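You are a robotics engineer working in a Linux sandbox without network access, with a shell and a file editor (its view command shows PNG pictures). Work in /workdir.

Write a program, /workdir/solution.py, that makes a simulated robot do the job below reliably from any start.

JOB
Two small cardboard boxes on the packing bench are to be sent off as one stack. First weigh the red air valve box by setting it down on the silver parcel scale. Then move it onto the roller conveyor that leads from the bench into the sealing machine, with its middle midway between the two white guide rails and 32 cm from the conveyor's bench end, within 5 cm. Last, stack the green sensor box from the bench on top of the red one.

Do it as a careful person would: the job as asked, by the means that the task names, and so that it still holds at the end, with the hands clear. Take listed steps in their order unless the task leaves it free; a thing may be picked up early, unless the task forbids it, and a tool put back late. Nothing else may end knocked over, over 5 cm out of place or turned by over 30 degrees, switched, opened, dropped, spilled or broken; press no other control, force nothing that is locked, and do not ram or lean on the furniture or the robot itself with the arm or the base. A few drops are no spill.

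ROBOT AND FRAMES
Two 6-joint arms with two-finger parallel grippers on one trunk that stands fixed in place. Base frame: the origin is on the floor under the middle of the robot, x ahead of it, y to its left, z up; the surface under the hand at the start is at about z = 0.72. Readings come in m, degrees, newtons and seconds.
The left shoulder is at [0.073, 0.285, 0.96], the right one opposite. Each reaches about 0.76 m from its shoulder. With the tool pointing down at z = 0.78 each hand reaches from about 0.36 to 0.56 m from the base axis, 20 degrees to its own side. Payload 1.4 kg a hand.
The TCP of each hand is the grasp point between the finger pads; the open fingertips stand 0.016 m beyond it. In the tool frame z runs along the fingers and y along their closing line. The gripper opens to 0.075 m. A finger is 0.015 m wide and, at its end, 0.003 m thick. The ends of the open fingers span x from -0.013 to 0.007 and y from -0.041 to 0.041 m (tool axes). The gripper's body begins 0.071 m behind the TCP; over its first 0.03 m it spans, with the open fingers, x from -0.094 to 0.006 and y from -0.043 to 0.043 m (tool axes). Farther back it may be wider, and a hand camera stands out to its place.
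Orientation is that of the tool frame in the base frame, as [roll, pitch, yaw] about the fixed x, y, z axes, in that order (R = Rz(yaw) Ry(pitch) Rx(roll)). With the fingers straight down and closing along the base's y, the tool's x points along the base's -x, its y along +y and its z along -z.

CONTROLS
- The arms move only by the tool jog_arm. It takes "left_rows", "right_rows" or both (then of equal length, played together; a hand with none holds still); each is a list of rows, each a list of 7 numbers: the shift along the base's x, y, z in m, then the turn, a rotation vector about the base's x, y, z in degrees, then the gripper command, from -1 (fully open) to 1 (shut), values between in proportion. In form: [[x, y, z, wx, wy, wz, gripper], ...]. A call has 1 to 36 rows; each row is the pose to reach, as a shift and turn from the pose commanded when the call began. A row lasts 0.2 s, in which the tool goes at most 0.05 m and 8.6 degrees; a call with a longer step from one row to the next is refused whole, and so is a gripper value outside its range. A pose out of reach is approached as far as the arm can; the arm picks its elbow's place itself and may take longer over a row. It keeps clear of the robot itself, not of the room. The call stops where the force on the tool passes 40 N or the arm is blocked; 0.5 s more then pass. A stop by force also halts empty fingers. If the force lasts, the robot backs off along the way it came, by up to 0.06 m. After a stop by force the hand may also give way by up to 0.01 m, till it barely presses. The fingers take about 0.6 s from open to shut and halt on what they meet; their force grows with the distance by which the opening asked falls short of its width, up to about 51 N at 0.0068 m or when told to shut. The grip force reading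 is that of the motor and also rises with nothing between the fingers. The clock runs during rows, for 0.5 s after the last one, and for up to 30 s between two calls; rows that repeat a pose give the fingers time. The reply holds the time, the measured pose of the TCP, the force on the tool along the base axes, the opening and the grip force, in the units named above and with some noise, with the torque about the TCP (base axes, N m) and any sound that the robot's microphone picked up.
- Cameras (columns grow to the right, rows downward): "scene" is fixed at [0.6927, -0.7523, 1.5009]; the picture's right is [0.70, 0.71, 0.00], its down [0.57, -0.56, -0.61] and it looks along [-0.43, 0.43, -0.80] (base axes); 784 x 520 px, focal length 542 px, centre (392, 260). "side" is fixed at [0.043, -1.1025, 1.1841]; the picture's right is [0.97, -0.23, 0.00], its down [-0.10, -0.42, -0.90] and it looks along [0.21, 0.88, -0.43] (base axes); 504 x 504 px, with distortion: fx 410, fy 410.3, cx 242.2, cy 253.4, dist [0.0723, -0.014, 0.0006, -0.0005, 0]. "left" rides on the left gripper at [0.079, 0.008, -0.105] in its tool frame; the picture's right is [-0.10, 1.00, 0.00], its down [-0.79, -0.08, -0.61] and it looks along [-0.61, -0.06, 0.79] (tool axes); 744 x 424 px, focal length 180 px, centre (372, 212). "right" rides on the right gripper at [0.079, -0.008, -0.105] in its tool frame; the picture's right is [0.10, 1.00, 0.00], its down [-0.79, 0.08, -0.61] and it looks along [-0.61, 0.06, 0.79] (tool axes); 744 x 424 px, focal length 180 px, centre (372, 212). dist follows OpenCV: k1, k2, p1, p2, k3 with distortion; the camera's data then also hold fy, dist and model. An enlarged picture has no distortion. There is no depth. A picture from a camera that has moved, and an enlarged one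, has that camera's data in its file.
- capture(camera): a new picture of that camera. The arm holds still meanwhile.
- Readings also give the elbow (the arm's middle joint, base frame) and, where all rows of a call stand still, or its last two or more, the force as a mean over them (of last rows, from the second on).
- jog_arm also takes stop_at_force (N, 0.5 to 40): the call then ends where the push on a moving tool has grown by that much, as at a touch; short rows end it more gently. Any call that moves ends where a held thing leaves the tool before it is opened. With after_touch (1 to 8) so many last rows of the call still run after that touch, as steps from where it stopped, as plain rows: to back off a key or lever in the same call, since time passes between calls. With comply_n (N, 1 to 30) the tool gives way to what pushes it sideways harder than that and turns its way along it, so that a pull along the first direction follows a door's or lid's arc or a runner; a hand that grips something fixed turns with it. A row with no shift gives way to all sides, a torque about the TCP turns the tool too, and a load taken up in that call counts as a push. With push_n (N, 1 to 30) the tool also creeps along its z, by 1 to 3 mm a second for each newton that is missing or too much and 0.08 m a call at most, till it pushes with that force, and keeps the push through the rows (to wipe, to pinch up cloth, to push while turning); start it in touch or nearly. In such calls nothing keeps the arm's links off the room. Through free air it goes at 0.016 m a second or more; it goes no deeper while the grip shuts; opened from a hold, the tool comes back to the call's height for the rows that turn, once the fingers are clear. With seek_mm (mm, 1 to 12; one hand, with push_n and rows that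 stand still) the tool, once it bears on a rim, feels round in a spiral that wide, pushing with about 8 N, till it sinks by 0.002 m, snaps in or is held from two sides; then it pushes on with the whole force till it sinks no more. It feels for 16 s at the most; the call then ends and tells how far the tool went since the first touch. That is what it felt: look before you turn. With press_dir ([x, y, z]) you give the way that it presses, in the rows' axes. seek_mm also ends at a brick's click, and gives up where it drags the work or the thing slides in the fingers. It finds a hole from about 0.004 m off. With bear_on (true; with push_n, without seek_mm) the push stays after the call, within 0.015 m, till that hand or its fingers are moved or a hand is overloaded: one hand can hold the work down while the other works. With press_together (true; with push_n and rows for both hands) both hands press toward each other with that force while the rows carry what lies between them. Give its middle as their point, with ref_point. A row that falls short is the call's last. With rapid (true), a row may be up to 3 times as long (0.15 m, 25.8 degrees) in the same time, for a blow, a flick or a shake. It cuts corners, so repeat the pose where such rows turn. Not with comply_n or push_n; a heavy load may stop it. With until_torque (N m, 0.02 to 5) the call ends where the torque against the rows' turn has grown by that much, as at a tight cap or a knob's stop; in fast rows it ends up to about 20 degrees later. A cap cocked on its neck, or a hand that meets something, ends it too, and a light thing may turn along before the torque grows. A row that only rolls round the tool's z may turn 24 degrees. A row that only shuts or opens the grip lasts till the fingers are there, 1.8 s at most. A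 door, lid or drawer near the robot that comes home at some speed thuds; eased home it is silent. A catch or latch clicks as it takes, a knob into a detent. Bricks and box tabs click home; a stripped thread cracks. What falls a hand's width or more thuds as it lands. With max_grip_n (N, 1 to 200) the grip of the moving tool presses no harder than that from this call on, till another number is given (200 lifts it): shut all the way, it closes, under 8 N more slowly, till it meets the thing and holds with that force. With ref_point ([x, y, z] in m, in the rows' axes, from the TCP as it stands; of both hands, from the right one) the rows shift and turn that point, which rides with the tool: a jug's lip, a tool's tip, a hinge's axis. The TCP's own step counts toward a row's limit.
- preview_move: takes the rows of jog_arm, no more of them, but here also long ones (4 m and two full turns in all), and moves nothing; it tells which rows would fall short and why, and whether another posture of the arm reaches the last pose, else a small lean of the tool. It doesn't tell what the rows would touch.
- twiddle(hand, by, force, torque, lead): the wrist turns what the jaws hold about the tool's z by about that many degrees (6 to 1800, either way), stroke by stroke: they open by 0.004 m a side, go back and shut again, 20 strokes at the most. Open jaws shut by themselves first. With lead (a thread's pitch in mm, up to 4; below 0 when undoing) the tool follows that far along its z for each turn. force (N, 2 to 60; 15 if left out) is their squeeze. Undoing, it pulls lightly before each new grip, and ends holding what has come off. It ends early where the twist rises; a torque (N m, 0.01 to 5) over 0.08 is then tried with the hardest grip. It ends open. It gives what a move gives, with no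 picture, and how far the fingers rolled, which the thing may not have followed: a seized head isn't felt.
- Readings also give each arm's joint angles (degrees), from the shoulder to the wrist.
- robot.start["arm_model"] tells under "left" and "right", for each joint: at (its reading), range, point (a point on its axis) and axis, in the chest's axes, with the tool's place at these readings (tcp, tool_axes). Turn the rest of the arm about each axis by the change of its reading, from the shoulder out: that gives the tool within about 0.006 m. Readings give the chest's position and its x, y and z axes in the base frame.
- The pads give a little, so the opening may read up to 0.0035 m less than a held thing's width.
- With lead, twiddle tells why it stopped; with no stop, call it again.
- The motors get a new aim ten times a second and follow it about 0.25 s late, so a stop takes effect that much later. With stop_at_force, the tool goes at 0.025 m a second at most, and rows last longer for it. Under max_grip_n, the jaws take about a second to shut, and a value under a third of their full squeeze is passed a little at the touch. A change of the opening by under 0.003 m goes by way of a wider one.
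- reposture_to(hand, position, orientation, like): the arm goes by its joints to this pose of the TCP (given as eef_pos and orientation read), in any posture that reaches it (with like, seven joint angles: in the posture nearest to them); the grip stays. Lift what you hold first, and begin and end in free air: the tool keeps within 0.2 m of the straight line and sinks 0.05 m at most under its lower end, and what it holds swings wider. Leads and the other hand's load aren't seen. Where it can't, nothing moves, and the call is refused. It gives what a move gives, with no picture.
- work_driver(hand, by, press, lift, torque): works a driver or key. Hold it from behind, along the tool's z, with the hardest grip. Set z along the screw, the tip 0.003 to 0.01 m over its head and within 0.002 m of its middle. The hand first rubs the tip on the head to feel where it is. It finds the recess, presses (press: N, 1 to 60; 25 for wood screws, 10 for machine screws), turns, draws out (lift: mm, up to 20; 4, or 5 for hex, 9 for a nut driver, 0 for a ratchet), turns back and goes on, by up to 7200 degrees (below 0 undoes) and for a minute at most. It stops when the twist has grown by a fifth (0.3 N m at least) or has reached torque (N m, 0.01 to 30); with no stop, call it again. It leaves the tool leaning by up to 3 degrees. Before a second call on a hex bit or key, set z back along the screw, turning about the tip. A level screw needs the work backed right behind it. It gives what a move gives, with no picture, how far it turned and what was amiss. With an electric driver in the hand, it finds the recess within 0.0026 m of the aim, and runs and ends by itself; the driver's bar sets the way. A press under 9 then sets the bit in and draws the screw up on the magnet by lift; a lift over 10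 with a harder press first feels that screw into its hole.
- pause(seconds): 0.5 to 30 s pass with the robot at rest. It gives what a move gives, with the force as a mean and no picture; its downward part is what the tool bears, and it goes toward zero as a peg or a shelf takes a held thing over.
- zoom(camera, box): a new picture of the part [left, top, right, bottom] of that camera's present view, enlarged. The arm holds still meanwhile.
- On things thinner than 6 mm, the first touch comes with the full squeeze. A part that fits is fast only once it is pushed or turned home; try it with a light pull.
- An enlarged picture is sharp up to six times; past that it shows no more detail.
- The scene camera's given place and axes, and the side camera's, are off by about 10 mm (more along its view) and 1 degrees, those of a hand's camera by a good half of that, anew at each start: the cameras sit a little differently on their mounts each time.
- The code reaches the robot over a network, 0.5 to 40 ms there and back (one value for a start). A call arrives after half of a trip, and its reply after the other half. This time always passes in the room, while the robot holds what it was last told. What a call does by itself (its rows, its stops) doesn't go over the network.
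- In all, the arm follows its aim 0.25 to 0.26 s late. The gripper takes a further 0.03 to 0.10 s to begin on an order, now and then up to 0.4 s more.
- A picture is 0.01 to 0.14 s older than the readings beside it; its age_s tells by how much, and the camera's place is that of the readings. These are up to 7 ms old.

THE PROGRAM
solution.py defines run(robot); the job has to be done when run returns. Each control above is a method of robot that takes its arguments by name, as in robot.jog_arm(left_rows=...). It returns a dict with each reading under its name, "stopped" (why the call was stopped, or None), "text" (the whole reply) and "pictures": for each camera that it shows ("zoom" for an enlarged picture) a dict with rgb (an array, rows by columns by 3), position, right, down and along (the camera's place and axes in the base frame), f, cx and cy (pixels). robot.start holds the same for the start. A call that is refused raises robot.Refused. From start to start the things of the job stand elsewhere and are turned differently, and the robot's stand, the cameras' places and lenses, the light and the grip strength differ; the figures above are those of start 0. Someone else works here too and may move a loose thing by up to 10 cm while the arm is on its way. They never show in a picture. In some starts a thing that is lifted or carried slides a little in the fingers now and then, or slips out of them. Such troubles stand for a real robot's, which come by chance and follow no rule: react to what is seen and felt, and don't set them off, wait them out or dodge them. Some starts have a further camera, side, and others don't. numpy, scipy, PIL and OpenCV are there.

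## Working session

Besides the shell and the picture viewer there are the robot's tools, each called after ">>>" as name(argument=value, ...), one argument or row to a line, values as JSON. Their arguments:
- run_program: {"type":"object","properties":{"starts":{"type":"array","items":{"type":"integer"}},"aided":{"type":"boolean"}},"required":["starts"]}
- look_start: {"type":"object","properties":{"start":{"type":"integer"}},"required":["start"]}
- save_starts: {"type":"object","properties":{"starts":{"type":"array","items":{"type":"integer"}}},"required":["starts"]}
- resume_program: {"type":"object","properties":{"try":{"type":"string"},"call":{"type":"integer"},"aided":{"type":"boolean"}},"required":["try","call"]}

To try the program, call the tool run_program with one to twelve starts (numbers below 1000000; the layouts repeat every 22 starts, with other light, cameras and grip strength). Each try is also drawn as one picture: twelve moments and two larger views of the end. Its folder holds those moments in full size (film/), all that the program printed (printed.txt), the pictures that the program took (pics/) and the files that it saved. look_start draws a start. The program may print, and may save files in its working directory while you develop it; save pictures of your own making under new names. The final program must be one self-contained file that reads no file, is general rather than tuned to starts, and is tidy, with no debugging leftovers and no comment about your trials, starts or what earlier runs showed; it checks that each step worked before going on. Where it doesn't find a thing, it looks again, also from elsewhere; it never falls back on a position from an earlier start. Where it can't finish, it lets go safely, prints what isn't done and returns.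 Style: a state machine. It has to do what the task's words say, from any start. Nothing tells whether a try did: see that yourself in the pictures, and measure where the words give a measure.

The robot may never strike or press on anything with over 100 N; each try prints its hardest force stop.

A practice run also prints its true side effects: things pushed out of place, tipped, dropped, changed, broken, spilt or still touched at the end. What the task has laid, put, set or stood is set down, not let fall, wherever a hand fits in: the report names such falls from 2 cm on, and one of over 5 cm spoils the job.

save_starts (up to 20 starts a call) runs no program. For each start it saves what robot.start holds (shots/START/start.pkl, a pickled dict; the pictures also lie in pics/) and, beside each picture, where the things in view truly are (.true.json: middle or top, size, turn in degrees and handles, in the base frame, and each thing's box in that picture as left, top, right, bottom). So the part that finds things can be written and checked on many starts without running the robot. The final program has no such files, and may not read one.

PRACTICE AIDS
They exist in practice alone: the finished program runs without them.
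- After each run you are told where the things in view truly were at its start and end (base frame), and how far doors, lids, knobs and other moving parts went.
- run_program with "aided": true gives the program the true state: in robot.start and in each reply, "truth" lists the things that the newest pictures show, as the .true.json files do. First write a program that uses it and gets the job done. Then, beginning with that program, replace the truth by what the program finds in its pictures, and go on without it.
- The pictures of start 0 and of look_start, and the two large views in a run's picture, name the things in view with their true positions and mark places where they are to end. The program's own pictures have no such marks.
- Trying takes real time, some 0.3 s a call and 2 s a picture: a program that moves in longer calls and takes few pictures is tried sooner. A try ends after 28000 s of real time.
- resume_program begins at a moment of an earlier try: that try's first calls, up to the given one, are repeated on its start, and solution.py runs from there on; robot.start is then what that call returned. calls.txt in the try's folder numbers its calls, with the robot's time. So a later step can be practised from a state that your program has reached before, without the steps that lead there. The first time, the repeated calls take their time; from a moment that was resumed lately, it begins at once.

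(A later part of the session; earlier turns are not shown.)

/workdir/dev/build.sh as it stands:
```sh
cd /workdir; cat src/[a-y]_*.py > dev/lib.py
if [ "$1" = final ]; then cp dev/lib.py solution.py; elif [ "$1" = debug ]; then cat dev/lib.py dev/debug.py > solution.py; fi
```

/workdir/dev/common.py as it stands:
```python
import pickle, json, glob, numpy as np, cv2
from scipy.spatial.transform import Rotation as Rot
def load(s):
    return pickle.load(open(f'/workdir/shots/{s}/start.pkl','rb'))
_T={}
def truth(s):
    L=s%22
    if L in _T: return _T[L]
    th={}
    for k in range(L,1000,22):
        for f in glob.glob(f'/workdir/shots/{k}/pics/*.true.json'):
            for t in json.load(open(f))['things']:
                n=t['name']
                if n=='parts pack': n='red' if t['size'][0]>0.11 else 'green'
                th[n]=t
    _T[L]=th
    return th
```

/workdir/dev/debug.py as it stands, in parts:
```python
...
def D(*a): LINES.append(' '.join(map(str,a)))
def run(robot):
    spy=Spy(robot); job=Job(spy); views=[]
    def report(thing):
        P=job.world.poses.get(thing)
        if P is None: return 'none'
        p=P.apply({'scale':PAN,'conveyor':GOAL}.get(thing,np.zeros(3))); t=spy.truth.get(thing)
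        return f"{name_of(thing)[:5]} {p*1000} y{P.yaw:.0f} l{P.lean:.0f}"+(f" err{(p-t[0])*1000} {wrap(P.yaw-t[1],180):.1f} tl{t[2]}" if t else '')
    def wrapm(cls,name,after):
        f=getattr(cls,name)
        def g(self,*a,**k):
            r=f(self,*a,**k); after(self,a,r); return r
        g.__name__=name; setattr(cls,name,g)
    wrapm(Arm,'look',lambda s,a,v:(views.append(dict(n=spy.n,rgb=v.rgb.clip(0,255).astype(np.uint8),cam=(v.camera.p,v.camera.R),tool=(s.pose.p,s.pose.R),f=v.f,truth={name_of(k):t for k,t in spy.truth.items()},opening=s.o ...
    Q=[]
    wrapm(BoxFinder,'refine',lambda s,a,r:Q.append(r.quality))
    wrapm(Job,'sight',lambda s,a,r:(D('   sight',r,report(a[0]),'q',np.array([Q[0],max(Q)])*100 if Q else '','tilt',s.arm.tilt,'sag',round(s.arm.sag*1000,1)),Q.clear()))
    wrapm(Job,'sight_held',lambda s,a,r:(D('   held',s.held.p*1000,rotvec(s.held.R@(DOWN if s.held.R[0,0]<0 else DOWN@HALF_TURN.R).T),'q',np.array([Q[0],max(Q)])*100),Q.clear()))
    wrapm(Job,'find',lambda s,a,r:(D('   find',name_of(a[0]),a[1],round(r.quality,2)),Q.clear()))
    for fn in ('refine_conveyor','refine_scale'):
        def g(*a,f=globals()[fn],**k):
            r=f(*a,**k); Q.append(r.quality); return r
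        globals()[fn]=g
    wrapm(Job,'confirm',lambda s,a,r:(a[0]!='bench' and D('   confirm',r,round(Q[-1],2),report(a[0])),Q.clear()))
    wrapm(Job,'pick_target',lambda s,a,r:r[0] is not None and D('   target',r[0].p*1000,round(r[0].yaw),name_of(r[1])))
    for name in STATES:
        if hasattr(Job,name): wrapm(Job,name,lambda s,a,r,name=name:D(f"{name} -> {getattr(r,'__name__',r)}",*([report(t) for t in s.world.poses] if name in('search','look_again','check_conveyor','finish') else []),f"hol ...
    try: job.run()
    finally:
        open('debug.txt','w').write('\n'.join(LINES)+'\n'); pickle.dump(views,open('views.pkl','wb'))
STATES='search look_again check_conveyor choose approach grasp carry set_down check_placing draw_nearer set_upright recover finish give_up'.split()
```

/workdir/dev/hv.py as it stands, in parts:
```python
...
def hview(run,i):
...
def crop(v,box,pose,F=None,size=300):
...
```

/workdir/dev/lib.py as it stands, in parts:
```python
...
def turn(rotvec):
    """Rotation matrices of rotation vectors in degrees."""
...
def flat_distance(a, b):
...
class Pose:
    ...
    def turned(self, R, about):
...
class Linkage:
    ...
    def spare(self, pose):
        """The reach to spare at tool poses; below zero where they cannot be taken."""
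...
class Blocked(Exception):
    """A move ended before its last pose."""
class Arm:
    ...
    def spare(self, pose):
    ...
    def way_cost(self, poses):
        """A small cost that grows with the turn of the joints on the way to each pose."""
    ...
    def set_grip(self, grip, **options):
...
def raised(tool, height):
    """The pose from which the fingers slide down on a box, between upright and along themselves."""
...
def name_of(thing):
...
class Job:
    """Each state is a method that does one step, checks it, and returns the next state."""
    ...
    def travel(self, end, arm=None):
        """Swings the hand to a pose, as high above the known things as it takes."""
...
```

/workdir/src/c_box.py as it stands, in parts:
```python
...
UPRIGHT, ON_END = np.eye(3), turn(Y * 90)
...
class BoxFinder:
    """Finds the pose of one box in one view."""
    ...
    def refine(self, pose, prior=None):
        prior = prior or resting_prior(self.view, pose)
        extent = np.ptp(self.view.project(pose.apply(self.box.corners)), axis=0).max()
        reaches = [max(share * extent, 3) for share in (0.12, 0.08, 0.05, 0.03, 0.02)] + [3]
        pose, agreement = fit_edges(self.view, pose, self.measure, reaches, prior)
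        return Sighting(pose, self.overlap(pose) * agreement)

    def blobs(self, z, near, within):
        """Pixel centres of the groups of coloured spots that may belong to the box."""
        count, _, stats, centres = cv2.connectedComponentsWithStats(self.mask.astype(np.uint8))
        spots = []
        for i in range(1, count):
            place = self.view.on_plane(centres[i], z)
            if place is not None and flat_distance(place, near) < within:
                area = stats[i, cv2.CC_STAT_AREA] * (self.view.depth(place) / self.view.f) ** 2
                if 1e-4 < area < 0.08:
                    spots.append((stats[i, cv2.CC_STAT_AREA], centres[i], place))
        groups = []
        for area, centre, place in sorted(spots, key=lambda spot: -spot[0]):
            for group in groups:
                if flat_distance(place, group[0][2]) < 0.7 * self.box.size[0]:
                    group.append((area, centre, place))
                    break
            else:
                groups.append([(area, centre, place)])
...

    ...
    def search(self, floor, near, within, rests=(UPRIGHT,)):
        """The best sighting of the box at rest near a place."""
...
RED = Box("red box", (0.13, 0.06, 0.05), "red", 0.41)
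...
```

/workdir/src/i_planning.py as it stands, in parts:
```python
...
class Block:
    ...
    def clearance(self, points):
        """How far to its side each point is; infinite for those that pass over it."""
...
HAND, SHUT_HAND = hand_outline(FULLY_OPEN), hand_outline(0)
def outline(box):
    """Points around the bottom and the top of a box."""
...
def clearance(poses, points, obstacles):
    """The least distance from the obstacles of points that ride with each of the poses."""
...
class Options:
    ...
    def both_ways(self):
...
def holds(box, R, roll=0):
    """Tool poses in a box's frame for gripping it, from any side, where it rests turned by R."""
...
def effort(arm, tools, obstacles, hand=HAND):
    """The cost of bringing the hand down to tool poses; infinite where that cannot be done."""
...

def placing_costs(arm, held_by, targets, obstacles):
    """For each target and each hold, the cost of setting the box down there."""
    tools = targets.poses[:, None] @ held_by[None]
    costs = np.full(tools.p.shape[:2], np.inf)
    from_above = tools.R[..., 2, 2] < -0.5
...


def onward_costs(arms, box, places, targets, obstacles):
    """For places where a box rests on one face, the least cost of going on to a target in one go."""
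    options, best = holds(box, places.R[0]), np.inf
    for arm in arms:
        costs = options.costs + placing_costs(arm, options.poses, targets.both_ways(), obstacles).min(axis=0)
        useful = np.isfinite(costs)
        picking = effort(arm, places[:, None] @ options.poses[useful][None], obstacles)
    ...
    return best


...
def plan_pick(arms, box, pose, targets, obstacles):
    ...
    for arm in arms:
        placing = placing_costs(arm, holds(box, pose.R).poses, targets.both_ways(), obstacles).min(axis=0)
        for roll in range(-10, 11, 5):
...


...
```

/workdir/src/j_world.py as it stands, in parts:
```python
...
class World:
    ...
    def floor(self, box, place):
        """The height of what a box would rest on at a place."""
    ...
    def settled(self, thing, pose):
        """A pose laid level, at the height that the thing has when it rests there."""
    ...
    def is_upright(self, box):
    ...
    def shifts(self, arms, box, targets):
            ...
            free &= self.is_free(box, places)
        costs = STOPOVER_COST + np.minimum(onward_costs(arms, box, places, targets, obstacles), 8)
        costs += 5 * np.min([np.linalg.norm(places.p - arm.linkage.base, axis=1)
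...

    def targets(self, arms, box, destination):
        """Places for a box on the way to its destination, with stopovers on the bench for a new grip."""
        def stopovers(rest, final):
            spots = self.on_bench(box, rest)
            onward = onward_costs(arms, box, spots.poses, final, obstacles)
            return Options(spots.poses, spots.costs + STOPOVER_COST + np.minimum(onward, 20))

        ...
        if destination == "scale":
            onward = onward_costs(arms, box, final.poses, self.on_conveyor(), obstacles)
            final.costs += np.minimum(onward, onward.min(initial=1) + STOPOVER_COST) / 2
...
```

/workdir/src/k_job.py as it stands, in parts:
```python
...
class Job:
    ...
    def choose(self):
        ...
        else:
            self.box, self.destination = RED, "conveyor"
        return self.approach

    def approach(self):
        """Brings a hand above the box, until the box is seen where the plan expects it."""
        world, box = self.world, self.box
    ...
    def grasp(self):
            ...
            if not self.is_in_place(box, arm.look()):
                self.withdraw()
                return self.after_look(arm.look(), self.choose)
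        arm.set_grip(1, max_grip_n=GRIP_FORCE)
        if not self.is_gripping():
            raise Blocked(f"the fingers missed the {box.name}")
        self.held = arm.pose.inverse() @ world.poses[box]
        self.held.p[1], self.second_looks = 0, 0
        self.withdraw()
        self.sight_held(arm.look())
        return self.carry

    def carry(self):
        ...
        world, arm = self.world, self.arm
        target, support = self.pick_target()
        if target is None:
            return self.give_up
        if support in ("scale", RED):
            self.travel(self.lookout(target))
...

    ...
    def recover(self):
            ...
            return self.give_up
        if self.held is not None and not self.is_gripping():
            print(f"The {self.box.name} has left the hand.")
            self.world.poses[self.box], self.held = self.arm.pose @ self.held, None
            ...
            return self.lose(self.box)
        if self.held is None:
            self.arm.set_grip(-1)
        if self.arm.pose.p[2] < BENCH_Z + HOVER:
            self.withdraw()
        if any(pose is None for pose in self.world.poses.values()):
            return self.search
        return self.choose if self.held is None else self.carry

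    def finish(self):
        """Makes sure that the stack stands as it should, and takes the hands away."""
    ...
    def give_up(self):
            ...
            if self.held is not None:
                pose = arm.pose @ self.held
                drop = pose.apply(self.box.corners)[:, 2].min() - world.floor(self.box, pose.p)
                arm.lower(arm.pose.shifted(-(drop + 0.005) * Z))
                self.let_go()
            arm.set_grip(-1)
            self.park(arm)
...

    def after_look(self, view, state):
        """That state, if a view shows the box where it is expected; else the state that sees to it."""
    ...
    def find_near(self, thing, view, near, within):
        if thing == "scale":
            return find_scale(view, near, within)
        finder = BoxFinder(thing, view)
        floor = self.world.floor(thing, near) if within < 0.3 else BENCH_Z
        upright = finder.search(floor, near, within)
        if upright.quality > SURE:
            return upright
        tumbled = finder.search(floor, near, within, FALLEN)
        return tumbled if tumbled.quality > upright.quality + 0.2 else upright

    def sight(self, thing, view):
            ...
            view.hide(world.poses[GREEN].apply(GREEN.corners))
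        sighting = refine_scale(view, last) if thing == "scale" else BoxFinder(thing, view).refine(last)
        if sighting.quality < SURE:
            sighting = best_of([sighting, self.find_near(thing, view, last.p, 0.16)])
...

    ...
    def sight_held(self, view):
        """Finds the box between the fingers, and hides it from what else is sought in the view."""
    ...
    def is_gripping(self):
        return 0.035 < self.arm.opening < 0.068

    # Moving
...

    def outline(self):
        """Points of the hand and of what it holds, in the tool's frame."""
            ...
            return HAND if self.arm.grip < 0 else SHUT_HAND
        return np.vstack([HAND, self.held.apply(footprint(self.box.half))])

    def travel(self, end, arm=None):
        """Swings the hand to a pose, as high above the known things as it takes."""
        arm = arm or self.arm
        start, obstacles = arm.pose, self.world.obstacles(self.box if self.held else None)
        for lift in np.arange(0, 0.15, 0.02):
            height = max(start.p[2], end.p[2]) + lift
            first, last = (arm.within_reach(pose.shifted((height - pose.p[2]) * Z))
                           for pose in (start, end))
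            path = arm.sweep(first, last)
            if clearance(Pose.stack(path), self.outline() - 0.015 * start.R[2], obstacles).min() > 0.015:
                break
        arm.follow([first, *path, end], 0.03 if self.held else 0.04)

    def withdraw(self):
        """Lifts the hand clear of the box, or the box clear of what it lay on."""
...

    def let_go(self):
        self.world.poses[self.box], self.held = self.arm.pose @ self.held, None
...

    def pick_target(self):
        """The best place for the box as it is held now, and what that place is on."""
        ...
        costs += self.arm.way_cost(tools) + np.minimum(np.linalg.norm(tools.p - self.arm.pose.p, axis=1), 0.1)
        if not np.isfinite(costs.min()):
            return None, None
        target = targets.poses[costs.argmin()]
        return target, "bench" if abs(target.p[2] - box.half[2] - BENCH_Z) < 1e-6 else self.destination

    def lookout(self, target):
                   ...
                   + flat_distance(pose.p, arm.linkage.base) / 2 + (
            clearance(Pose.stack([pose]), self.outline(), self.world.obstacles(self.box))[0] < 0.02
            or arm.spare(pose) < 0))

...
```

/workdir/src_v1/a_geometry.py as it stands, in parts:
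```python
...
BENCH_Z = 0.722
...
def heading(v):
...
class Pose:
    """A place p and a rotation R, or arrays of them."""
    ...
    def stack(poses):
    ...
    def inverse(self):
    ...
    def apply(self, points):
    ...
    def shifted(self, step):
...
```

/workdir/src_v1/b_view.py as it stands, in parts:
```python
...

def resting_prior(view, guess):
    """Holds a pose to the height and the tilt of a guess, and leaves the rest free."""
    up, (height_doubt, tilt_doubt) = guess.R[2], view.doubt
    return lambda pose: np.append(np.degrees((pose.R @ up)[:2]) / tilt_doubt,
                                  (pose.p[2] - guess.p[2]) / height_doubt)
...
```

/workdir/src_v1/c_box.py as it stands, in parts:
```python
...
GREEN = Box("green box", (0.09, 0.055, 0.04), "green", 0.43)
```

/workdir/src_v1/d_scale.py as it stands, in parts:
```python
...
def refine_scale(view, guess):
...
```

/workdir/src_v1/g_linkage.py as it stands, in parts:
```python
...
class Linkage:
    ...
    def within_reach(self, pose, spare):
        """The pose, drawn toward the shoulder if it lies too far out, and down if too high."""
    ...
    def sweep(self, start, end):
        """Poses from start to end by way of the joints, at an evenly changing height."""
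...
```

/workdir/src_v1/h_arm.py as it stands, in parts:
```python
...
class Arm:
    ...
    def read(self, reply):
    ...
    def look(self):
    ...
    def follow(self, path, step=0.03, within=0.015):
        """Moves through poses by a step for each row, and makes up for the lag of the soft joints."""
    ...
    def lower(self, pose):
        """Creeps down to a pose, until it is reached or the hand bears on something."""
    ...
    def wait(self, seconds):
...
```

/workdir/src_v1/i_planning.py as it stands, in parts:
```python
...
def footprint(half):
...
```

```bash
cd /workdir; cat > dev/ed.py <<'E'
def sub(f,a,b,n=1):
    f={'k':'src/k_job.py','j':'src/j_world.py','i':'src/i_planning.py','h':'src/h_arm.py','g':'src/g_linkage.py','c':'src/c_box.py','b':'src/b_view.py','a':'src/a_geometry.py','d':'src/d_scale.py','e':'src/e_conveyor.py','f':'src/f_fingers.py','dbg':'dev/debug.py'}.get(f,f)
    s=open(f).read(); assert s.count(a)>=1,(f,a); open(f,'w').write(s.replace(a,b,n))
E
python - <<'E'
import sys; sys.path.insert(0,'dev')
from ed import sub
sub('i','''def placing_costs(arm, held_by, targets, obstacles):
    """For each target and each hold, the cost of setting the box down there."""
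    tools = targets.poses[:, None] @ held_by[None]
''','''def placing_costs(arm, tools_on_box, targets, obstacles):
    """For each target and each hold, the cost of setting the box down there."""
    tools = targets.poses[:, None] @ tools_on_box[None]
''')
sub('i','''def onward_costs(arms, box, places, targets, obstacles):
    """For places where a box rests on one face, the least cost of going on to a target in one go."""
    options, best = holds(box, places.R[0]), np.inf
    for arm in arms:
        costs = options.costs + placing_costs(arm, options.poses, targets.both_ways(), obstacles).min(axis=0)
''','''def least_placing_costs(arm, tools_on_box, targets, obstacles):
    return placing_costs(arm, tools_on_box, targets.both_ways(), obstacles).min(axis=0, initial=np.inf)


def onward_costs(arms, box, rest, places, targets, obstacles):
    """For places where a box rests on the same face, the least cost of one move to a target."""
    options, best = holds(box, rest), np.inf
    for arm in arms:
        costs = options.costs + least_placing_costs(arm, options.poses, targets, obstacles)
''')
sub('i','placing = placing_costs(arm, holds(box, pose.R).poses, targets.both_ways(), obstacles).min(axis=0)','placing = least_placing_costs(arm, holds(box, pose.R).poses, targets, obstacles)')
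sub('j','onward_costs(arms, box, places, targets, obstacles), 8)','onward_costs(arms, box, pose.R, places, targets, obstacles), 8)')
sub('j','onward_costs(arms, box, spots.poses,','onward_costs(arms, box, rest, spots.poses,')
sub('j','onward_costs(arms, box, final.poses,','onward_costs(arms, box, UPRIGHT, final.poses,')

sub('k','''            self.box, self.destination = RED, "conveyor"
        return self.approach
''','''            self.box, self.destination = RED, "conveyor"
        if not world.is_upright(self.box):
            self.destination = "bench"
        return self.approach
''')
sub('k','''        self.withdraw()
        self.sight_held(arm.look())
        return self.carry
''','''        self.withdraw()
        self.sight_held(arm.look())
        return self.carry if self.is_held_well() else self.regrip

    def regrip(self):
        """Puts a box that has slid in the fingers back down, for a new grip."""
        self.put_down()
        return self.after_look(self.arm.look(), self.choose)
''')
sub('k','''        target, support = self.pick_target()
        if target is None:
            return self.give_up
        if support in''','''        target, support = self.pick_target()
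        if target is None:
            return self.regrip
        if support in''')
sub('k','''            if target is None:
                return self.give_up
            above =''','''            if target is None:
                return self.regrip
            above =''')
sub('k','''        if self.held is not None and not self.is_gripping():
''','''        self.arm.wait(1.0)
        if self.held is not None and not self.is_gripping():
''')
sub('k','''                pose = arm.pose @ self.held
                drop = pose.apply(self.box.corners)[:, 2].min() - world.floor(self.box, pose.p)
                arm.lower(arm.pose.shifted(-(drop + 0.005) * Z))
                self.let_go()
''','''                self.put_down()
''')
sub('k','''    def let_go(self):''','''    def put_down(self):
        """Lowers the box onto what is under it, level if the hand can hold it so, and lets go."""
        world, box, arm = self.world, self.box, self.arm
        pose = arm.pose @ self.held
        level = world.settled(box, pose) @ self.held.inverse()
        if np.isfinite(effort(arm, Pose.stack([level]), world.obstacles(box))[0]):
            arm.follow([Pose(arm.pose.p, level.R)], 0.015)
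            pose = arm.pose @ self.held
        drop = pose.apply(box.corners)[:, 2].min() - world.floor(box, pose.p)
        arm.lower(arm.pose.shifted(-(drop + 0.005) * Z))
        self.let_go()

    def let_go(self):''')
sub('k','''        return 0.035 < self.arm.opening < 0.068
''','''        if self.held is None:
            return 0.035 < self.arm.opening < 0.068
        return -0.0045 < self.arm.opening - np.abs(self.held.R[1]) @ self.box.size < 0.008

    def is_held_well(self):
        """Whether the pads still lie on the box's sides."""
        pads = self.held.inverse().apply(0.004 * Z)
        return np.all(np.abs(pads) < self.box.half)
''')
sub('k','''        return np.vstack([HAND, self.held.apply(footprint(self.box.half))])''','''        return np.vstack([HAND, self.held.apply(outline(self.box))])''')
sub('k','    def outline(self):','    def load(self):')
sub('k','self.outline(), self.world.obstacles(self.box))','self.load(), self.world.obstacles(self.box))')
sub('k','''        """Swings the hand to a pose, as high above the known things as it takes."""
        arm = arm or self.arm
        start, obstacles = arm.pose, self.world.obstacles(self.box if self.held else None)
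        for lift in np.arange(0, 0.15, 0.02):
            height = max(start.p[2], end.p[2]) + lift
            first, last = (arm.within_reach(pose.shifted((height - pose.p[2]) * Z))
                           for pose in (start, end))
            path = arm.sweep(first, last)
            if clearance(Pose.stack(path), self.outline() - 0.015 * start.R[2], obstacles).min() > 0.015:
                break
''','''        """Swings the hand to a pose, over the known things; a box is carried low, in case it slips."""
        arm = arm or self.arm
        start, obstacles = arm.pose, self.world.obstacles(self.box if self.held else None)
        lowest, margin = (min, 0.025) if self.held else (max, 0.015)
        for lift in np.arange(0, 0.15, 0.01):
            height = lowest(start.p[2], end.p[2]) + lift
            first, last = (arm.within_reach(pose.shifted((height - pose.p[2]) * Z))
                           for pose in (start, end))
            path = arm.sweep(first, last)
            sagging = Pose.stack([first, *path]).shifted(-margin * Z)
            if (clearance(sagging, self.load(), obstacles).min() > 0.015
                    and sagging.apply(self.load())[..., 2].min() > BENCH_Z):
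                break
''')
sub('k','''abs(target.p[2] - box.half[2] - BENCH_Z) < 1e-6''','''abs(target.p[2] - box.height(target.R) / 2 - BENCH_Z) < 1e-6''')
sub('k','''        if not np.isfinite(costs.min()):''','''        if not np.isfinite(costs).any():''')
sub('dbg',"set_upright","regrip")
E
sh dev/build.sh debug; OMP_NUM_THREADS=1 python dev/t_plan.py 0 0
```

```text
0 r 0.2 pit-0 rol0 off0 | r 0.0 pit-0 rol0 off0 y0 yaw0 | r 1.5 pit0 rol10 off0 2.9
1 r 0.2 pit-0 rol0 off-0 | r 0.0 pit-0 rol0 off-0 y0 yaw0 | r 0.5 pit-10 rol0 off0 4.8
2 r 0.5 pit-10 rol0 off0 | r 0.1 pit-10 rol0 off0 y0 yaw0 | r 6.2 pit55 rol-10 off-18 STOP[ 0.564 -0.22 ] | r 0.3 pit20 rol0 off0 4.7
3 l 1.3 pit40 rol0 off0 | r 1.3 pit50 rol0 off0 y0 yaw0 | l 2.6 pit10 rol0 off-0 STOP[0.444 0.148] | r 0.7 pit40 rol0 off-0 3.9
4 r 0.3 pit-0 rol0 off0 | r 0.0 pit-0 rol0 off0 y0 yaw0 | r 0.4 pit10 rol0 off-0 3.5
5 l 1.4 pit-0 rol0 off20 | l 1.7 pit50 rol0 off-0 y0 yaw20 | l 1.3 pit50 rol0 off-0 2.2
6 r 0.3 pit-0 rol0 off0 | r 0.0 pit-0 rol0 off0 y0 yaw0 | r 1.1 pit30 rol0 off0 3.1
7 r 0.2 pit-0 rol0 off0 | r 0.0 pit-0 rol0 off0 y0 yaw0 | r 0.3 pit-0 rol0 off0 4.8
8 r 0.2 pit-0 rol0 off0 | r 0.0 pit-0 rol0 off0 y0 yaw0 | r 0.5 pit20 rol0 off0 2.6
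9 r 0.6 pit20 rol0 off0 | r 0.2 pit20 rol0 off0 y0 yaw0 | NONE 2.9
10 r 0.6 pit20 rol0 off0 | r 0.2 pit20 rol0 off0 y0 yaw0 | r 0.7 pit40 rol0 off-0 2.2
11 r 0.3 pit-0 rol0 off0 | r 0.0 pit-0 rol0 off0 y0 yaw0 | r 0.4 pit10 rol0 off0 2.9
12 r 0.5 pit-10 rol0 off0 | r 0.2 pit-10 rol0 off0 y0 yaw0 | NONE 2.4
13 l 3.2 pit50 rol0 off-13 | l 3.8 pit50 rol0 off-13 STOP[0.448 0.175] | r 0.7 pit40 rol0 off0 y0 yaw0 | l 2.9 pit10 rol0 off-0 STOP[0.448 0.175] | r 0.8 pit40 rol0 off-0 5.1
14 r 0.2 pit-0 rol0 off0 | r 0.0 pit-0 rol0 off0 y0 yaw0 | NONE 2.3
15 r 0.6 pit20 rol0 off0 | r 0.2 pit20 rol0 off0 y0 yaw0 | NONE 2.4
16 l 3.5 pit40 rol0 off-46 | r 1.2 pit40 rol0 off-13 y0 yaw0 | l 2.6 pit-0 rol0 off0 STOP[0.408 0.168] | r 0.6 pit30 rol0 off-0 3.7
17 r 1.0 pit-0 rol0 off-0 | r 1.5 pit-20 rol0 off20 y0 yaw-30 | r 3.6 pit30 rol0 off0 STOP[ 0.498 -0.182] | r 1.2 pit-20 rol0 off13 2.8
18 r 0.2 pit-0 rol0 off0 | r 0.0 pit-0 rol0 off0 y0 yaw0 | r 0.7 pit30 rol0 off0 4.6
19 r 0.8 pit30 rol0 off0 | r 0.4 pit30 rol0 off0 y0 yaw0 | r 0.6 pit20 rol0 off0 4.2
20 l 0.9 pit-0 rol0 off-0 | l 1.7 pit50 rol0 off0 y0 yaw10 | l 3.1 pit-0 rol0 off0 STOP[0.313 0.275] | r 0.9 pit40 rol0 off0 4.5
21 r 0.2 pit-0 rol0 off0 | r 0.0 pit-0 rol0 off0 y0 yaw0 | r 1.4 pit40 rol0 off0 3.4
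```

```bash
cd /workdir; cat > dev/mksab.py <<'E'
# usage: python dev/mksab.py layout:box:dest:how[:arg] ...   (writes dev/sab.py: test drops for the debug build)
import sys; sys.path.insert(0,'dev')
from common import truth
T={}
for a in sys.argv[1:]:
    s,box,dest,how,*arg=a.split(':'); c=truth(int(s))['red']['centre']
    T.setdefault((round(c[0],3),round(c[1],3)),[]).append((box,dest,how,[float(x) for x in arg]))
open('dev/sab.py','w').write(f'SAB={T!r}\n')
E
cat >> dev/debug.py <<'E'
def sabotage(job,spy):
    if RED not in spy.truth: return
    c=spy.truth[RED][0]; todo=next((list(v) for k,v in SAB.items() if flat_distance(k,c)<0.003),[])
    f=Job.carry
    def carry(s):
        for t in todo:
            if s.box.name.startswith(t[0]) and name_of(s.destination).startswith(t[1]):
                todo.remove(t); arm,w=s.arm,s.world; P=arm.pose@s.held; how,arg=t[2],t[3]
                if how in('side','end'):
                    axis=P.R[:,0] if how=='side' else P.R[:,1]
                    opts=[]
                    for sg in (1,-1):
                        Q=P.turned(turn(axis*sg*arg[0]),P.p); Q=Q.shifted((w.floor(s.box,Q.p)+0.012-Q.apply(s.box.corners)[:,2].min())*Z)
                        tool=Q@s.held.inverse(); tool=tool.shifted(max(0.73-tool.apply(HAND)[:,2].min(),0)*Z); opts.append(tool)
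                    tool=max(opts,key=lambda t:arm.spare(t)); arm.follow([tool.shifted(0.03*Z),tool],0.02)
                else:
                    F=w.poses[{'scale':'scale','conv':'conveyor','red':RED}[how]]
                    z={'scale':0.74,'conv':0.76,'red':0.77}[how]+0.025+s.box.half[2]
                    opts=[Pose.level(*F.apply([arg[0],arg[1],0])[:2],z,F.yaw+arg[2]+k)@s.held.inverse() for k in (0,180)]
                    s.travel(max(opts,key=lambda t:arm.spare(t)-arm.way_cost(t)/10))
                arm.set_grip(-1); arm.follow([arm.within_reach(raised(arm.pose,0.06))]); arm.set_grip(1); D('SABOTAGE',t)
                raise Blocked('test drop')
        return f(s)
    carry.__name__='carry'; Job.carry=carry
E
sed -i 's/^    try: job.run()/    sabotage(job,spy)\n    try: job.run()/' dev/debug.py
sed -i 's#cat dev/lib.py dev/debug.py > solution.py#cat dev/lib.py dev/debug.py dev/sab.py > solution.py#' dev/build.sh
python dev/mksab.py 4:red:scale:side:60 4:green:red:scale:0:0.095:0 8:red:conv:scale:-0.12:0:20 8:green:red:side:60; sh dev/build.sh debug; python -c "import solution"
```

```text
(no output)
```

>>> run_program(
  starts=[4,8],
  aided=true,
)

```text
start 4: the program ran to its end; ended at 135 s after 101 calls; force stops 0; side effects: none; picture: runs/016_start4/film.png
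truly, at the start (base frame, m): parts pack middle [0.417, -0.289, 0.747], turned 93.0 degrees; parcel scale pan top [0.423, -0.5, 0.74], turned 90.0 degrees; infeed conveyor top [0.025, -0.536, 0.72], turned 90.0 degrees; parts pack middle [0.548, -0.278, 0.742], turned 168.0 degrees; measuring jug middle [0.45, 0.18, 0.794], turned 70.0 degrees; parcel scale middle [0.441, -0.5, 0.731], turned 90.0 degrees; second infeed roller middle [0.247, -0.568, 0.698], turned to 0.0 degrees (shut 0.0, open 360.0); third infeed roller middle [0.185, -0.568, 0.698], turned to 0.0 degrees (shut 0.0, open 360.0); first infeed roller middle [0.308, -0.568, 0.698], turned to 0.0 degrees (shut 0.0, open 360.0); fourth infeed roller middle [0.124, -0.568, 0.698], turned to 0.0 degrees (shut 0.0, open 360.0); parcel scale tare button middle [0.527, -0.445, 0.741], slid to -0.0 (shut 0.0, open 0.002); fifth infeed roller middle [0.062, -0.568, 0.698], turned to 0.0 degrees (shut 0.0, open 360.0)
truly, at the end (base frame, m): parts pack middle [0.033, -0.538, 0.745], turned -2.0 degrees; parcel scale pan top [0.423, -0.5, 0.74], turned 90.0 degrees; infeed conveyor top [0.025, -0.536, 0.72], turned 90.0 degrees; parts pack middle [0.034, -0.54, 0.79], turned 178.0 degrees; pen pot middle [0.43, 0.59, 0.771], turned 90.0 degrees; measuring jug middle [0.45, 0.18, 0.794], turned 70.0 degrees; parcel scale middle [0.441, -0.5, 0.731], turned 90.0 degrees; spray bottle trigger middle [0.595, 0.558, 0.947], turned to -0.0 degrees (shut 0.0, open 20.0); parcel scale tare button middle [0.527, -0.445, 0.741], slid to -0.0 (shut 0.0, open 0.002); first infeed roller middle [0.308, -0.568, 0.698], turned to 0.0 degrees (shut 0.0, open 360.0); second infeed roller middle [0.247, -0.568, 0.698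], turned to 0.0 degrees (shut 0.0, open 360.0); third infeed roller middle [0.185, -0.568, 0.698], turned to 0.0 degrees (shut 0.0, open 360.0); fourth infeed roller middle [0.124, -0.568, 0.698], turned to 0.0 degrees (shut 0.0, open 360.0); spray bottle middle [0.63, 0.57, 0.857], turned 20.0 degrees
truly, parts that move: second infeed roller turns from 0 (shut) to 360 (open) degrees: 0 at the start, 0 to 0 on the way, 0 at the end; third infeed roller turns from 0 (shut) to 360 (open) degrees: 0 at the start, 0 to 0 on the way, 0 at the end; first infeed roller turns from 0 (shut) to 360 (open) degrees: 0 at the start, 0 to 0 on the way, 0 at the end; fourth infeed roller turns from 0 (shut) to 360 (open) degrees: 0 at the start, 0 to 0 on the way, 0 at the end; parcel scale tare button slides from 0 (shut) to 2 (open) mm: -0 at the start, -0 to -0 on the way, -0 at the end; fifth infeed roller turns from 0 (shut) to 360 (open) degrees: 0 at the start, 0 to 0 on the way, -0 at the end; spray bottle trigger turns from 0 (shut) to 20 (open) degrees: -0 at the start, -0 to -0 on the way, -0 at the end; sixth infeed roller turns from 0 (shut) to 360 (open) degrees: 0 at the start, 0 to 0 on the way, -0 at the end
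carry: the arm fell short
The red box is weighed.
carry: test drop
The green box has left the hand.
Done: the red box is weighed and lies on the conveyor, with the green box on top.

start 8: the program ran to its end; ended at 156 s after 121 calls; force stops 0; side effects: none; picture: runs/016_start8/film.png
truly, at the start (base frame, m): parts pack middle [0.442, -0.379, 0.747], turned 24.0 degrees; parcel scale pan top [0.512, -0.538, 0.74], turned 90.0 degrees; infeed conveyor top [0.075, -0.537, 0.72], turned 90.0 degrees; parts pack middle [0.597, -0.248, 0.742], turned 16.0 degrees; second infeed roller middle [0.297, -0.568, 0.698], turned to 0.0 degrees (shut 0.0, open 360.0); first infeed roller middle [0.358, -0.568, 0.698], turned to 0.0 degrees (shut 0.0, open 360.0); measuring jug middle [0.5, 0.18, 0.794], turned 70.0 degrees; third infeed roller middle [0.235, -0.568, 0.698], turned to 0.0 degrees (shut 0.0, open 360.0); parcel scale middle [0.53, -0.538, 0.731], turned 90.0 degrees; fourth infeed roller middle [0.174, -0.568, 0.698], turned to 0.0 degrees (shut 0.0, open 360.0); fifth infeed roller middle [0.112, -0.568, 0.698], turned to 0.0 degrees (shut 0.0, open 360.0); parcel scale tare button middle [0.616, -0.483, 0.741], slid to -0.0 (shut 0.0, open 0.002); sixth infeed roller middle [0.051, -0.568, 0.698], turned to 0.0 degrees (shut 0.0, open 360.0)
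truly, at the end (base frame, m): parts pack middle [0.09, -0.527, 0.745], turned 0.0 degrees; parcel scale pan top [0.512, -0.538, 0.74], turned 90.0 degrees; infeed conveyor top [0.075, -0.537, 0.72], turned 90.0 degrees; parts pack middle [0.089, -0.53, 0.79], turned 0.0 degrees; pen pot middle [0.48, 0.59, 0.771], turned 90.0 degrees; measuring jug middle [0.5, 0.18, 0.794], turned 70.0 degrees; second infeed roller middle [0.297, -0.568, 0.698], turned to 0.0 degrees (shut 0.0, open 360.0); third infeed roller middle [0.235, -0.568, 0.698], turned to 0.0 degrees (shut 0.0, open 360.0); first infeed roller middle [0.358, -0.568, 0.698], turned to 0.0 degrees (shut 0.0, open 360.0); fourth infeed roller middle [0.174, -0.568, 0.698], turned to 0.0 degrees (shut 0.0, open 360.0); spray bottle trigger middle [0.646, 0.557, 0.947], turned to -0.0 degrees (shut 0.0, open 20.0); fifth infeed roller middle [0.112, -0.568, 0.698], turned to -0.0 degrees (shut 0.0, open 360.0); parcel scale middle [0.53, -0.538, 0.731], turned 90.0 degrees
truly, parts that move: second infeed roller turns from 0 (shut) to 360 (open) degrees: 0 at the start, 0 to 0 on the way, 0 at the end; first infeed roller turns from 0 (shut) to 360 (open) degrees: 0 at the start, 0 to 0 on the way, 0 at the end; third infeed roller turns from 0 (shut) to 360 (open) degrees: 0 at the start, 0 to 0 on the way, 0 at the end; fourth infeed roller turns from 0 (shut) to 360 (open) degrees: 0 at the start, 0 to 0 on the way, 0 at the end; fifth infeed roller turns from 0 (shut) to 360 (open) degrees: 0 at the start, 0 to 0 on the way, -0 at the end; parcel scale tare button slides from 0 (shut) to 2 (open) mm: -0 at the start, -0 to -0 on the way, -0 at the end; sixth infeed roller turns from 0 (shut) to 360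 (open) degrees: 0 at the start, 0 to 0 on the way, 0 at the end; spray bottle trigger turns from 0 (shut) to 20 (open) degrees: -0 at the start, -0 to -0 on the way, -0 at the end
The red box is weighed.
carry: test drop
The red box has left the hand.
carry: test drop
The green box has left the hand.
Done: the red box is weighed and lies on the conveyor, with the green box on top.
```

```bash
cd /workdir; cat > dev/after.sh <<'E'
# lines after a pattern in a run's log: after.sh run pattern count [before]
grep -v "^    #.* look\|^choose\|^carry ->\|^set_down ->\|^grasp -> carry" runs/$1/debug.txt | sed 's/ tl0//; s/  */ /g' | awk '!/^ #.* jog/ || /stopped/' | cut -c1-140 | grep -A$3 -B${4:-0} "$2"
E
sed 's/  */ /g' runs/016_start4/debug.txt | cut -c1-140 | grep -B5 "^recover" | head -7; sh dev/after.sh 016_start4 SABOT 9; echo; sh dev/after.sh 016_start8 SABOT 13
```

```text
 #16 look 4 r fq0.95
 held [-0.3 -0.2 2.5] [ 1.2 -0.6 -0.1] q [94.9 94.9]
grasp -> carry 
 #17 jog r 17 p [ 431.1 -289.4 801.6] F [-5.3 0.2 -1.8] o 59.8 28.8 ['right hand out of reach, appro:row 9 (row 9: joint 4 at its end (1 is 
 #19 jog r 4 p [ 388.1 -289.6 837.9] F [ 6.3 0.8 -2.7] o 59.8 29.4 
recover -> carry 
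--
SABOTAGE ('green', 'red', 'scale', [0.0, 0.095, 0.0])
recover -> look_again 
look_again -> choose red b [ 11.4 -550.9 745. ] y0 l0 err[-21.6 -12.9 0. ] 2.1 green [ 430.9 -385.7 742. ] y-176 l0 err[ -6.1 9.3 -11. ] 3.0
 sight True green [ 435. -387.7 749.9] y-177 l5 err[-2. 7.3 -3.1] 2.2 tl28 q [72.7 78.6] tilt [2.7 6.7 0. ] sag -4.5
approach -> grasp hold [ 0. -0. 12.] [180. -10. 0.]
 sight True green [ 438.2 -390.7 753.4] y-176 l12 err[1.2 4.3 0.4] 2.5 tl28 q [81. 81.] tilt [2.7 6.7 0. ] sag -4.5
 sight True green [ 440.7 -394.4 757.1] y-176 l21 err[3.7 0.6 4.1] 2.6 tl28 q [89.1 89.1] tilt [2.7 6.7 0. ] sag -4.5
 held [ 0.3 -0.2 9.2] [-1.5 1.3 0.2] q [90.4 90.4]
 target [ 11.4 -550.9 790. ] -180 red box
 held [-0.4 -0.4 17. ] [-1.5 -6. -0. ] q [88.2 88.2]

SABOTAGE ('red', 'conv', 'scale', [-0.12, 0.0, 20.0])
recover -> look_again 
look_again -> choose red b [ 382.9 -556.6 743.8] y11 l6 err[ -1.1 -21.6 -11.2] -2.8 tl17 green [ 589.3 -264.2 742. ] y16 l0 err[ -7.7 -16.2 
 sight True red b [ 382.4 -553.8 755.6] y16 l14 err[ -1.6 -18.8 0.6] 1.6 tl17 q [86.9 90.7] tilt [1.1 3.5 0. ] sag 5.4
approach -> grasp hold [0. 0. 3.6] [ 0. 5. -0.]
 sight True red b [ 382.2 -552.3 757.1] y15 l17 err[ -1.8 -17.3 2.1] 1.0 tl17 q [88.5 88.5] tilt [1.1 3.5 0. ] sag 5.4
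 sight True red b [ 381.4 -550.5 755.7] y15 l18 err[ -2.6 -15.5 0.7] 0.8 tl17 q [97.9 97.9] tilt [1.1 3.5 0. ] sag 5.4
 held [-0. 0.8 2.8] [ 1.3 -1.1 -0.1] q [99.2 99.2]
 target [ 72.5 -550.8 745. ] 0 conveyor
 target [ 72.5 -550.8 745. ] 0 conveyor
 held [0. 0.7 2.4] [ 1.2 -1.2 0. ] q [97.8 97.8]
 confirm True 0.34 conve [ 66.2 -550.7 720. ] y-0 l0 err[ -8.8 -13.7 0. ] -0.3
 target [ 72.5 -550.8 745. ] 0 conveyor
 sight True red b [ 73.1 -551.3 745. ] y-0 l0 err[-16.9 -24.3 0. ] -0.2 q [98.9 98.9] tilt [1.2 4.4 0. ] sag 7.4
--
SABOTAGE ('green', 'red', 'side', [60.0])
recover -> look_again 
look_again -> choose red b [ 73.1 -551.3 745. ] y-0 l0 err[-16.9 -24.3 0. ] -0.2 green [ 618.9 -279.1 742. ] y4 l0 err[1.9 5.9 0. ] -0.3 tl0
 sight True green [ 620.7 -280.3 742. ] y3 l0 err[3.7 4.7 0. ] -0.7 q [93. 97.3] tilt [2.2 7.1 0. ] sag 7.0
approach -> grasp hold [-0. 0. 6.1] [ -0. 0. -20.]
 sight True green [ 622.6 -280.5 742. ] y3 l0 err[5.6 4.5 0. ] -0.7 q [94.5 94.5] tilt [2.2 6.9 0. ] sag 8.2
 sight True green [ 624. -281.1 742. ] y4 l0 err[7. 3.9 0. ] 0.3 q [80.6 80.6] tilt [0.5 6.8 0. ] sag 9.7
 held [ 2.2 -0.1 3.9] [-1.4 20.2 -0.3] q [68.2 69.1]
 target [ 73.1 -551.3 790. ] 0 red box
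 held [ 2.3 -0.2 2.4] [-1.2 19.3 -0.3] q [69.2 69.2]
 sight True red b [ 66.7 -551. 745. ] y-0 l0 err[-23.3 -24. 0. ] -0.4 q [98.5 98.5] tilt [1.6 5.8 0. ] sag 11.8
 target [ 66.7 -551. 790. ] 0 red box
 held [ 2.2 -0.4 1.5] [-0.9 18.7 -0. ] q [78.2 78.2]
 confirm True 0.99 red b [ 67.4 -550.8 745. ] y-0 l0 err[-22.6 -23.8 0. ] -0.1
```

```bash
cd /workdir; cat dev/hv.py; grep -n "look" runs/016_start4/debug.txt | tail -14 | cut -c1-60 | tr '\n' ';'; grep -n "look\|SAB" runs/016_start8/debug.txt | cut -c1-40 | tr '\n' ';'
```

```text
import sys,pickle; sys.path.insert(0,'dev')
from lib import *
np.set_printoptions(precision=3,suppress=True,linewidth=200)
def hview(run,i):
    d=pickle.load(open(f'/workdir/runs/{run}/views.pkl','rb'))[i]; p,R=d['cam']
    v=View(dict(rgb=d['rgb'],f=d.get('f',180),cx=372,cy=212,position=p,right=R[:,0],down=R[:,1],along=R[:,2])); v.doubt=0.01,4
    hide_hand(v,Pose(*d['tool']),d['opening']); v.tool=Pose(*d['tool']); return v
def crop(v,box,pose,F=None,size=300):
    px=v.project(pose.apply(box.corners)); c=px.mean(0); h=max(np.ptp(px,axis=0).max()*0.7,20); k=size/(2*h)
    M=np.array([[k,0,size/2-k*c[0]],[0,k,size/2-k*c[1]]]); im=cv2.warpAffine(v.rgb.clip(0,255).astype(np.uint8)[:,:,::-1].copy(),M,(size,size),flags=cv2.INTER_CUBIC)
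    for lab,_,cs in box.facing(v,pose): cv2.polylines(im,[((v.project(pose.apply(cs))@M[:,:2].T+M[:,2])).astype(np.int32)],True,(255,0,255) if lab==2 else (255,255,0),1)
    if F is None: return im
    return np.hstack([im,cv2.cvtColor(cv2.warpAffine(F.mask.astype(np.uint8)*255,M,(size,size),flags=cv2.INTER_NEAREST),cv2.COLOR_GRAY2BGR)])
105:    #62 look 16 r fq0.95;109:    #65 look 17 r fq0.95;114:    #69 look 18 r fq0.95;123:recover -> look_again ;125:    #77 look 19 r fq0.95;126:look_again -> choose red b [  11.4 -550.9  745. ] y0 l0 ;129:    #79 look 20 r fq0.95;135:    #83 look 21 r fq0.95;138:    #85 look 22 r fq0.95;142:    #88 look 23 r fq0.95;147:    #90 look 24 r fq0.95;153:    #92 look 25 r fq0.95;163:    #99 look 26 r fq0.95;167:    #100 look 27 r fq0.95;8:    #4 look 0 r fq0.93;12:    #6 look 1 r fq0.94;17:    #9 look 2 r fq0.94;21:    #12 look 3 r fq0.94;26:    #16 look 4 r fq0.94;31:    #18 look 5 r fq0.94;37:    #20 look 6 r fq0.94;49:    #29 look 7 r fq1.00;54:    #31 look 8 r fq1.00;59:    #34 look 9 r fq1.00;62:    #36 look 10 r fq1.00;67:    #40 look 11 r fq1.00;74:SABOTAGE ('red', 'conv', 'scale', [-0;76:recover -> look_again ;78:    #48 look 12 r fq1.00;79:look_again -> choose red b [ 382.9 -5;82:    #50 look 13 r fq1.00;87:    #53 look 14 r fq1.00;91:    #56 look 15 r fq1.00;96:    #60 look 16 r fq1.00;103:    #62 look 17 r fq1.00;113:    #69 look 18 r fq1.00;118:    #71 look 19 r fq1.00;123:    #73 look 20 r fq1.00;129:    #77 look 21 r fq1.00;134:    #81 look 22 r fq1.00;139:    #85 look 23 r fq1.00;146:SABOTAGE ('green', 'red', 'side', [6;148:recover -> look_again ;150:    #93 look 24 r fq1.00;151:look_again -> choose red b [  73.1 -;154:    #95 look 25 r fq1.00;159:    #98 look 26 r fq1.00;162:    #100 look 27 r fq1.00;167:    #104 look 28 r fq1.00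;173:    #107 look 29 r fq1.00;179:    #109 look 30 r fq1.00;192:    #119 look 31 r fq1.00;196:    #120 look 32 r fq1.00;
```

```bash
cd /workdir; cat > dev/t_lean.py <<'E'
from hv import *
import time
rows=[]
for run,box,ids in (('016_start4',GREEN,(19,20,21,22)),('016_start8',RED,(12,13,14,15)),('016_start8',GREEN,(24,25,26,27)),('014_start14',GREEN,None),('015_start13',RED,(1,2,3))):
    V=pickle.load(open(f'/workdir/runs/{run}/views.pkl','rb')); ims=[]
    for i in ids or range(len(V)-19,len(V)-9,2):
        v=hview(run,i); c,yaw,tl=V[i]['truth'][box.name]; F=BoxFinder(box,v)
        s=F.search(0.722,c,0.05); 
        if s.pose is None: continue
        out=f"{run} {i} true {tl} | q{s.quality:.2f} l{s.pose.lean:.0f}"
        for sd in (12,30):
            v.doubt=0.02,sd; r=F.refine(s.pose); r=F.refine(r.pose); out+=f" | sd{sd} q{r.quality:.2f} l{r.pose.lean:.0f} dz{(r.pose.p[2]-c[2])*1000:.0f}"
        print(out); ims.append(crop(v,box,r.pose,size=240))
    rows.append(np.hstack((ims+[ims[0]*0]*4)[:4]))
cv2.imwrite('dev/views.png',np.vstack(rows[:2]))
E
python dev/t_lean.py
```

```text
016_start4 19 true 28 | q0.73 l4 | sd12 q0.80 l14 dz-14 | sd30 q0.80 l16 dz-14
016_start4 20 true 28 | q0.79 l5 | sd12 q0.86 l18 dz1 | sd30 q0.86 l18 dz1
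016_start4 21 true 28 | q0.74 l7 | sd12 q0.99 l24 dz3 | sd30 q0.99 l24 dz3
016_start4 22 true 28 | q0.66 l11 | sd12 q0.93 l23 dz4 | sd30 q0.93 l23 dz4
016_start8 12 true 17 | q0.87 l6 | sd12 q0.93 l16 dz-5 | sd30 q0.92 l16 dz-5
016_start8 13 true 17 | q0.66 l7 | sd12 q0.77 l16 dz-0 | sd30 q0.77 l16 dz-0
016_start8 14 true 17 | q0.66 l12 | sd12 q0.97 l18 dz2 | sd30 q0.97 l18 dz2
016_start8 15 true 17 | q0.09 l5 | sd12 q0.11 l6 dz4 | sd30 q0.30 l10 dz1
016_start8 24 true 0 | q0.93 l2 | sd12 q0.91 l3 dz-13 | sd30 q0.90 l3 dz-13
016_start8 25 true 0 | q0.97 l1 | sd12 q0.98 l1 dz14 | sd30 q0.98 l1 dz14
016_start8 26 true 0 | q0.95 l0 | sd12 q0.95 l0 dz1 | sd30 q0.95 l0 dz1
016_start8 27 true 0 | q0.15 l1 | sd12 q0.35 l7 dz-5 | sd30 q0.29 l6 dz-4
014_start14 19 true 0 | q0.91 l1 | sd12 q0.91 l1 dz-1 | sd30 q0.91 l1 dz-1
015_start13 1 true 0 | q0.46 l3 | sd12 q1.00 l4 dz7 | sd30 q1.00 l4 dz7
```

```bash
cd /workdir; python - <<'E'
import sys; sys.path.insert(0,'dev')
from ed import sub
sub('b','''def resting_prior(view, guess):
    """Holds a pose to the height and the tilt of a guess, and leaves the rest free."""
    up, (height_doubt, tilt_doubt) = guess.R[2], view.doubt
''','''def resting_prior(guess, height_doubt, tilt_doubt):
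    """Holds a pose to the height and the tilt of a guess, and leaves the rest free."""
    up = guess.R[2]
''')
sub('c','resting_prior(self.view, pose)','resting_prior(pose, *self.view.doubt)')
sub('d','resting_prior(view, guess)','resting_prior(guess, *view.doubt)')
sub('e','resting_prior(view, guess)','resting_prior(guess, *view.doubt)')
sub('c','''    def blobs(self''','''    def propped(self, sighting):
        """The sighting with its tilt set free, if that fits better: the box may lean on something."""
        free = sighting
        for _ in range(2 if 0.2 < sighting.quality < 0.93 else 0):
            free = self.refine(free.pose, resting_prior(free.pose, 0.02, 12))
        return free if free.quality > sighting.quality + 0.04 else sighting

    def blobs(self''')
sub('k','''        upright = finder.search(floor, near, within)
''','''        upright = finder.propped(finder.search(floor, near, within))
''')
sub('k','''        tumbled = finder.search(floor, near, within, FALLEN)
        return tumbled if tumbled.quality > upright.quality + 0.2 else upright
''','''        fallen = finder.search(floor, near, within, FALLEN)
        return fallen if fallen.quality > upright.quality + 0.15 else upright
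''')
sub('k','''        sighting = refine_scale(view, last) if thing == "scale" else BoxFinder(thing, view).refine(last)
''','''        if thing == "scale":
            sighting = refine_scale(view, last)
        else:
            finder = BoxFinder(thing, view)
            sighting = finder.propped(finder.refine(last))
''')
sub('dbg','''                    axis=P.R[:,0] if how=='side' else P.R[:,1]
''','''                    want=heading(P.p-arm.linkage.base)+(0 if how=='side' else 90); spot=arg[1:3] or P.p[:2]
                    opts=[Pose.level(*spot,P.p[2]+0.02,want+k) for k in (0,180)]
                    P=max(opts,key=lambda t:arm.spare(t@s.held.inverse())); s.travel(P@s.held.inverse())
                    axis=P.R[:,0] if how=='side' else P.R[:,1]
''')
sub('dbg',"arm.follow([arm.within_reach(raised(arm.pose,0.06))]); arm.set_grip(1)","arm.follow([arm.within_reach(arm.pose.shifted(-0.07*arm.pose.R[:,2]+0.01*Z))]); arm.follow([arm.within_reach(arm.pose.shifted(0.08*Z))]); arm.set_grip(1)")
E
python dev/mksab.py 4:red:scale:side:68 8:green:red:side:68:0.48:-0.28 ; sh dev/build.sh debug; python -c "import solution"
```

```text
(no output)
```

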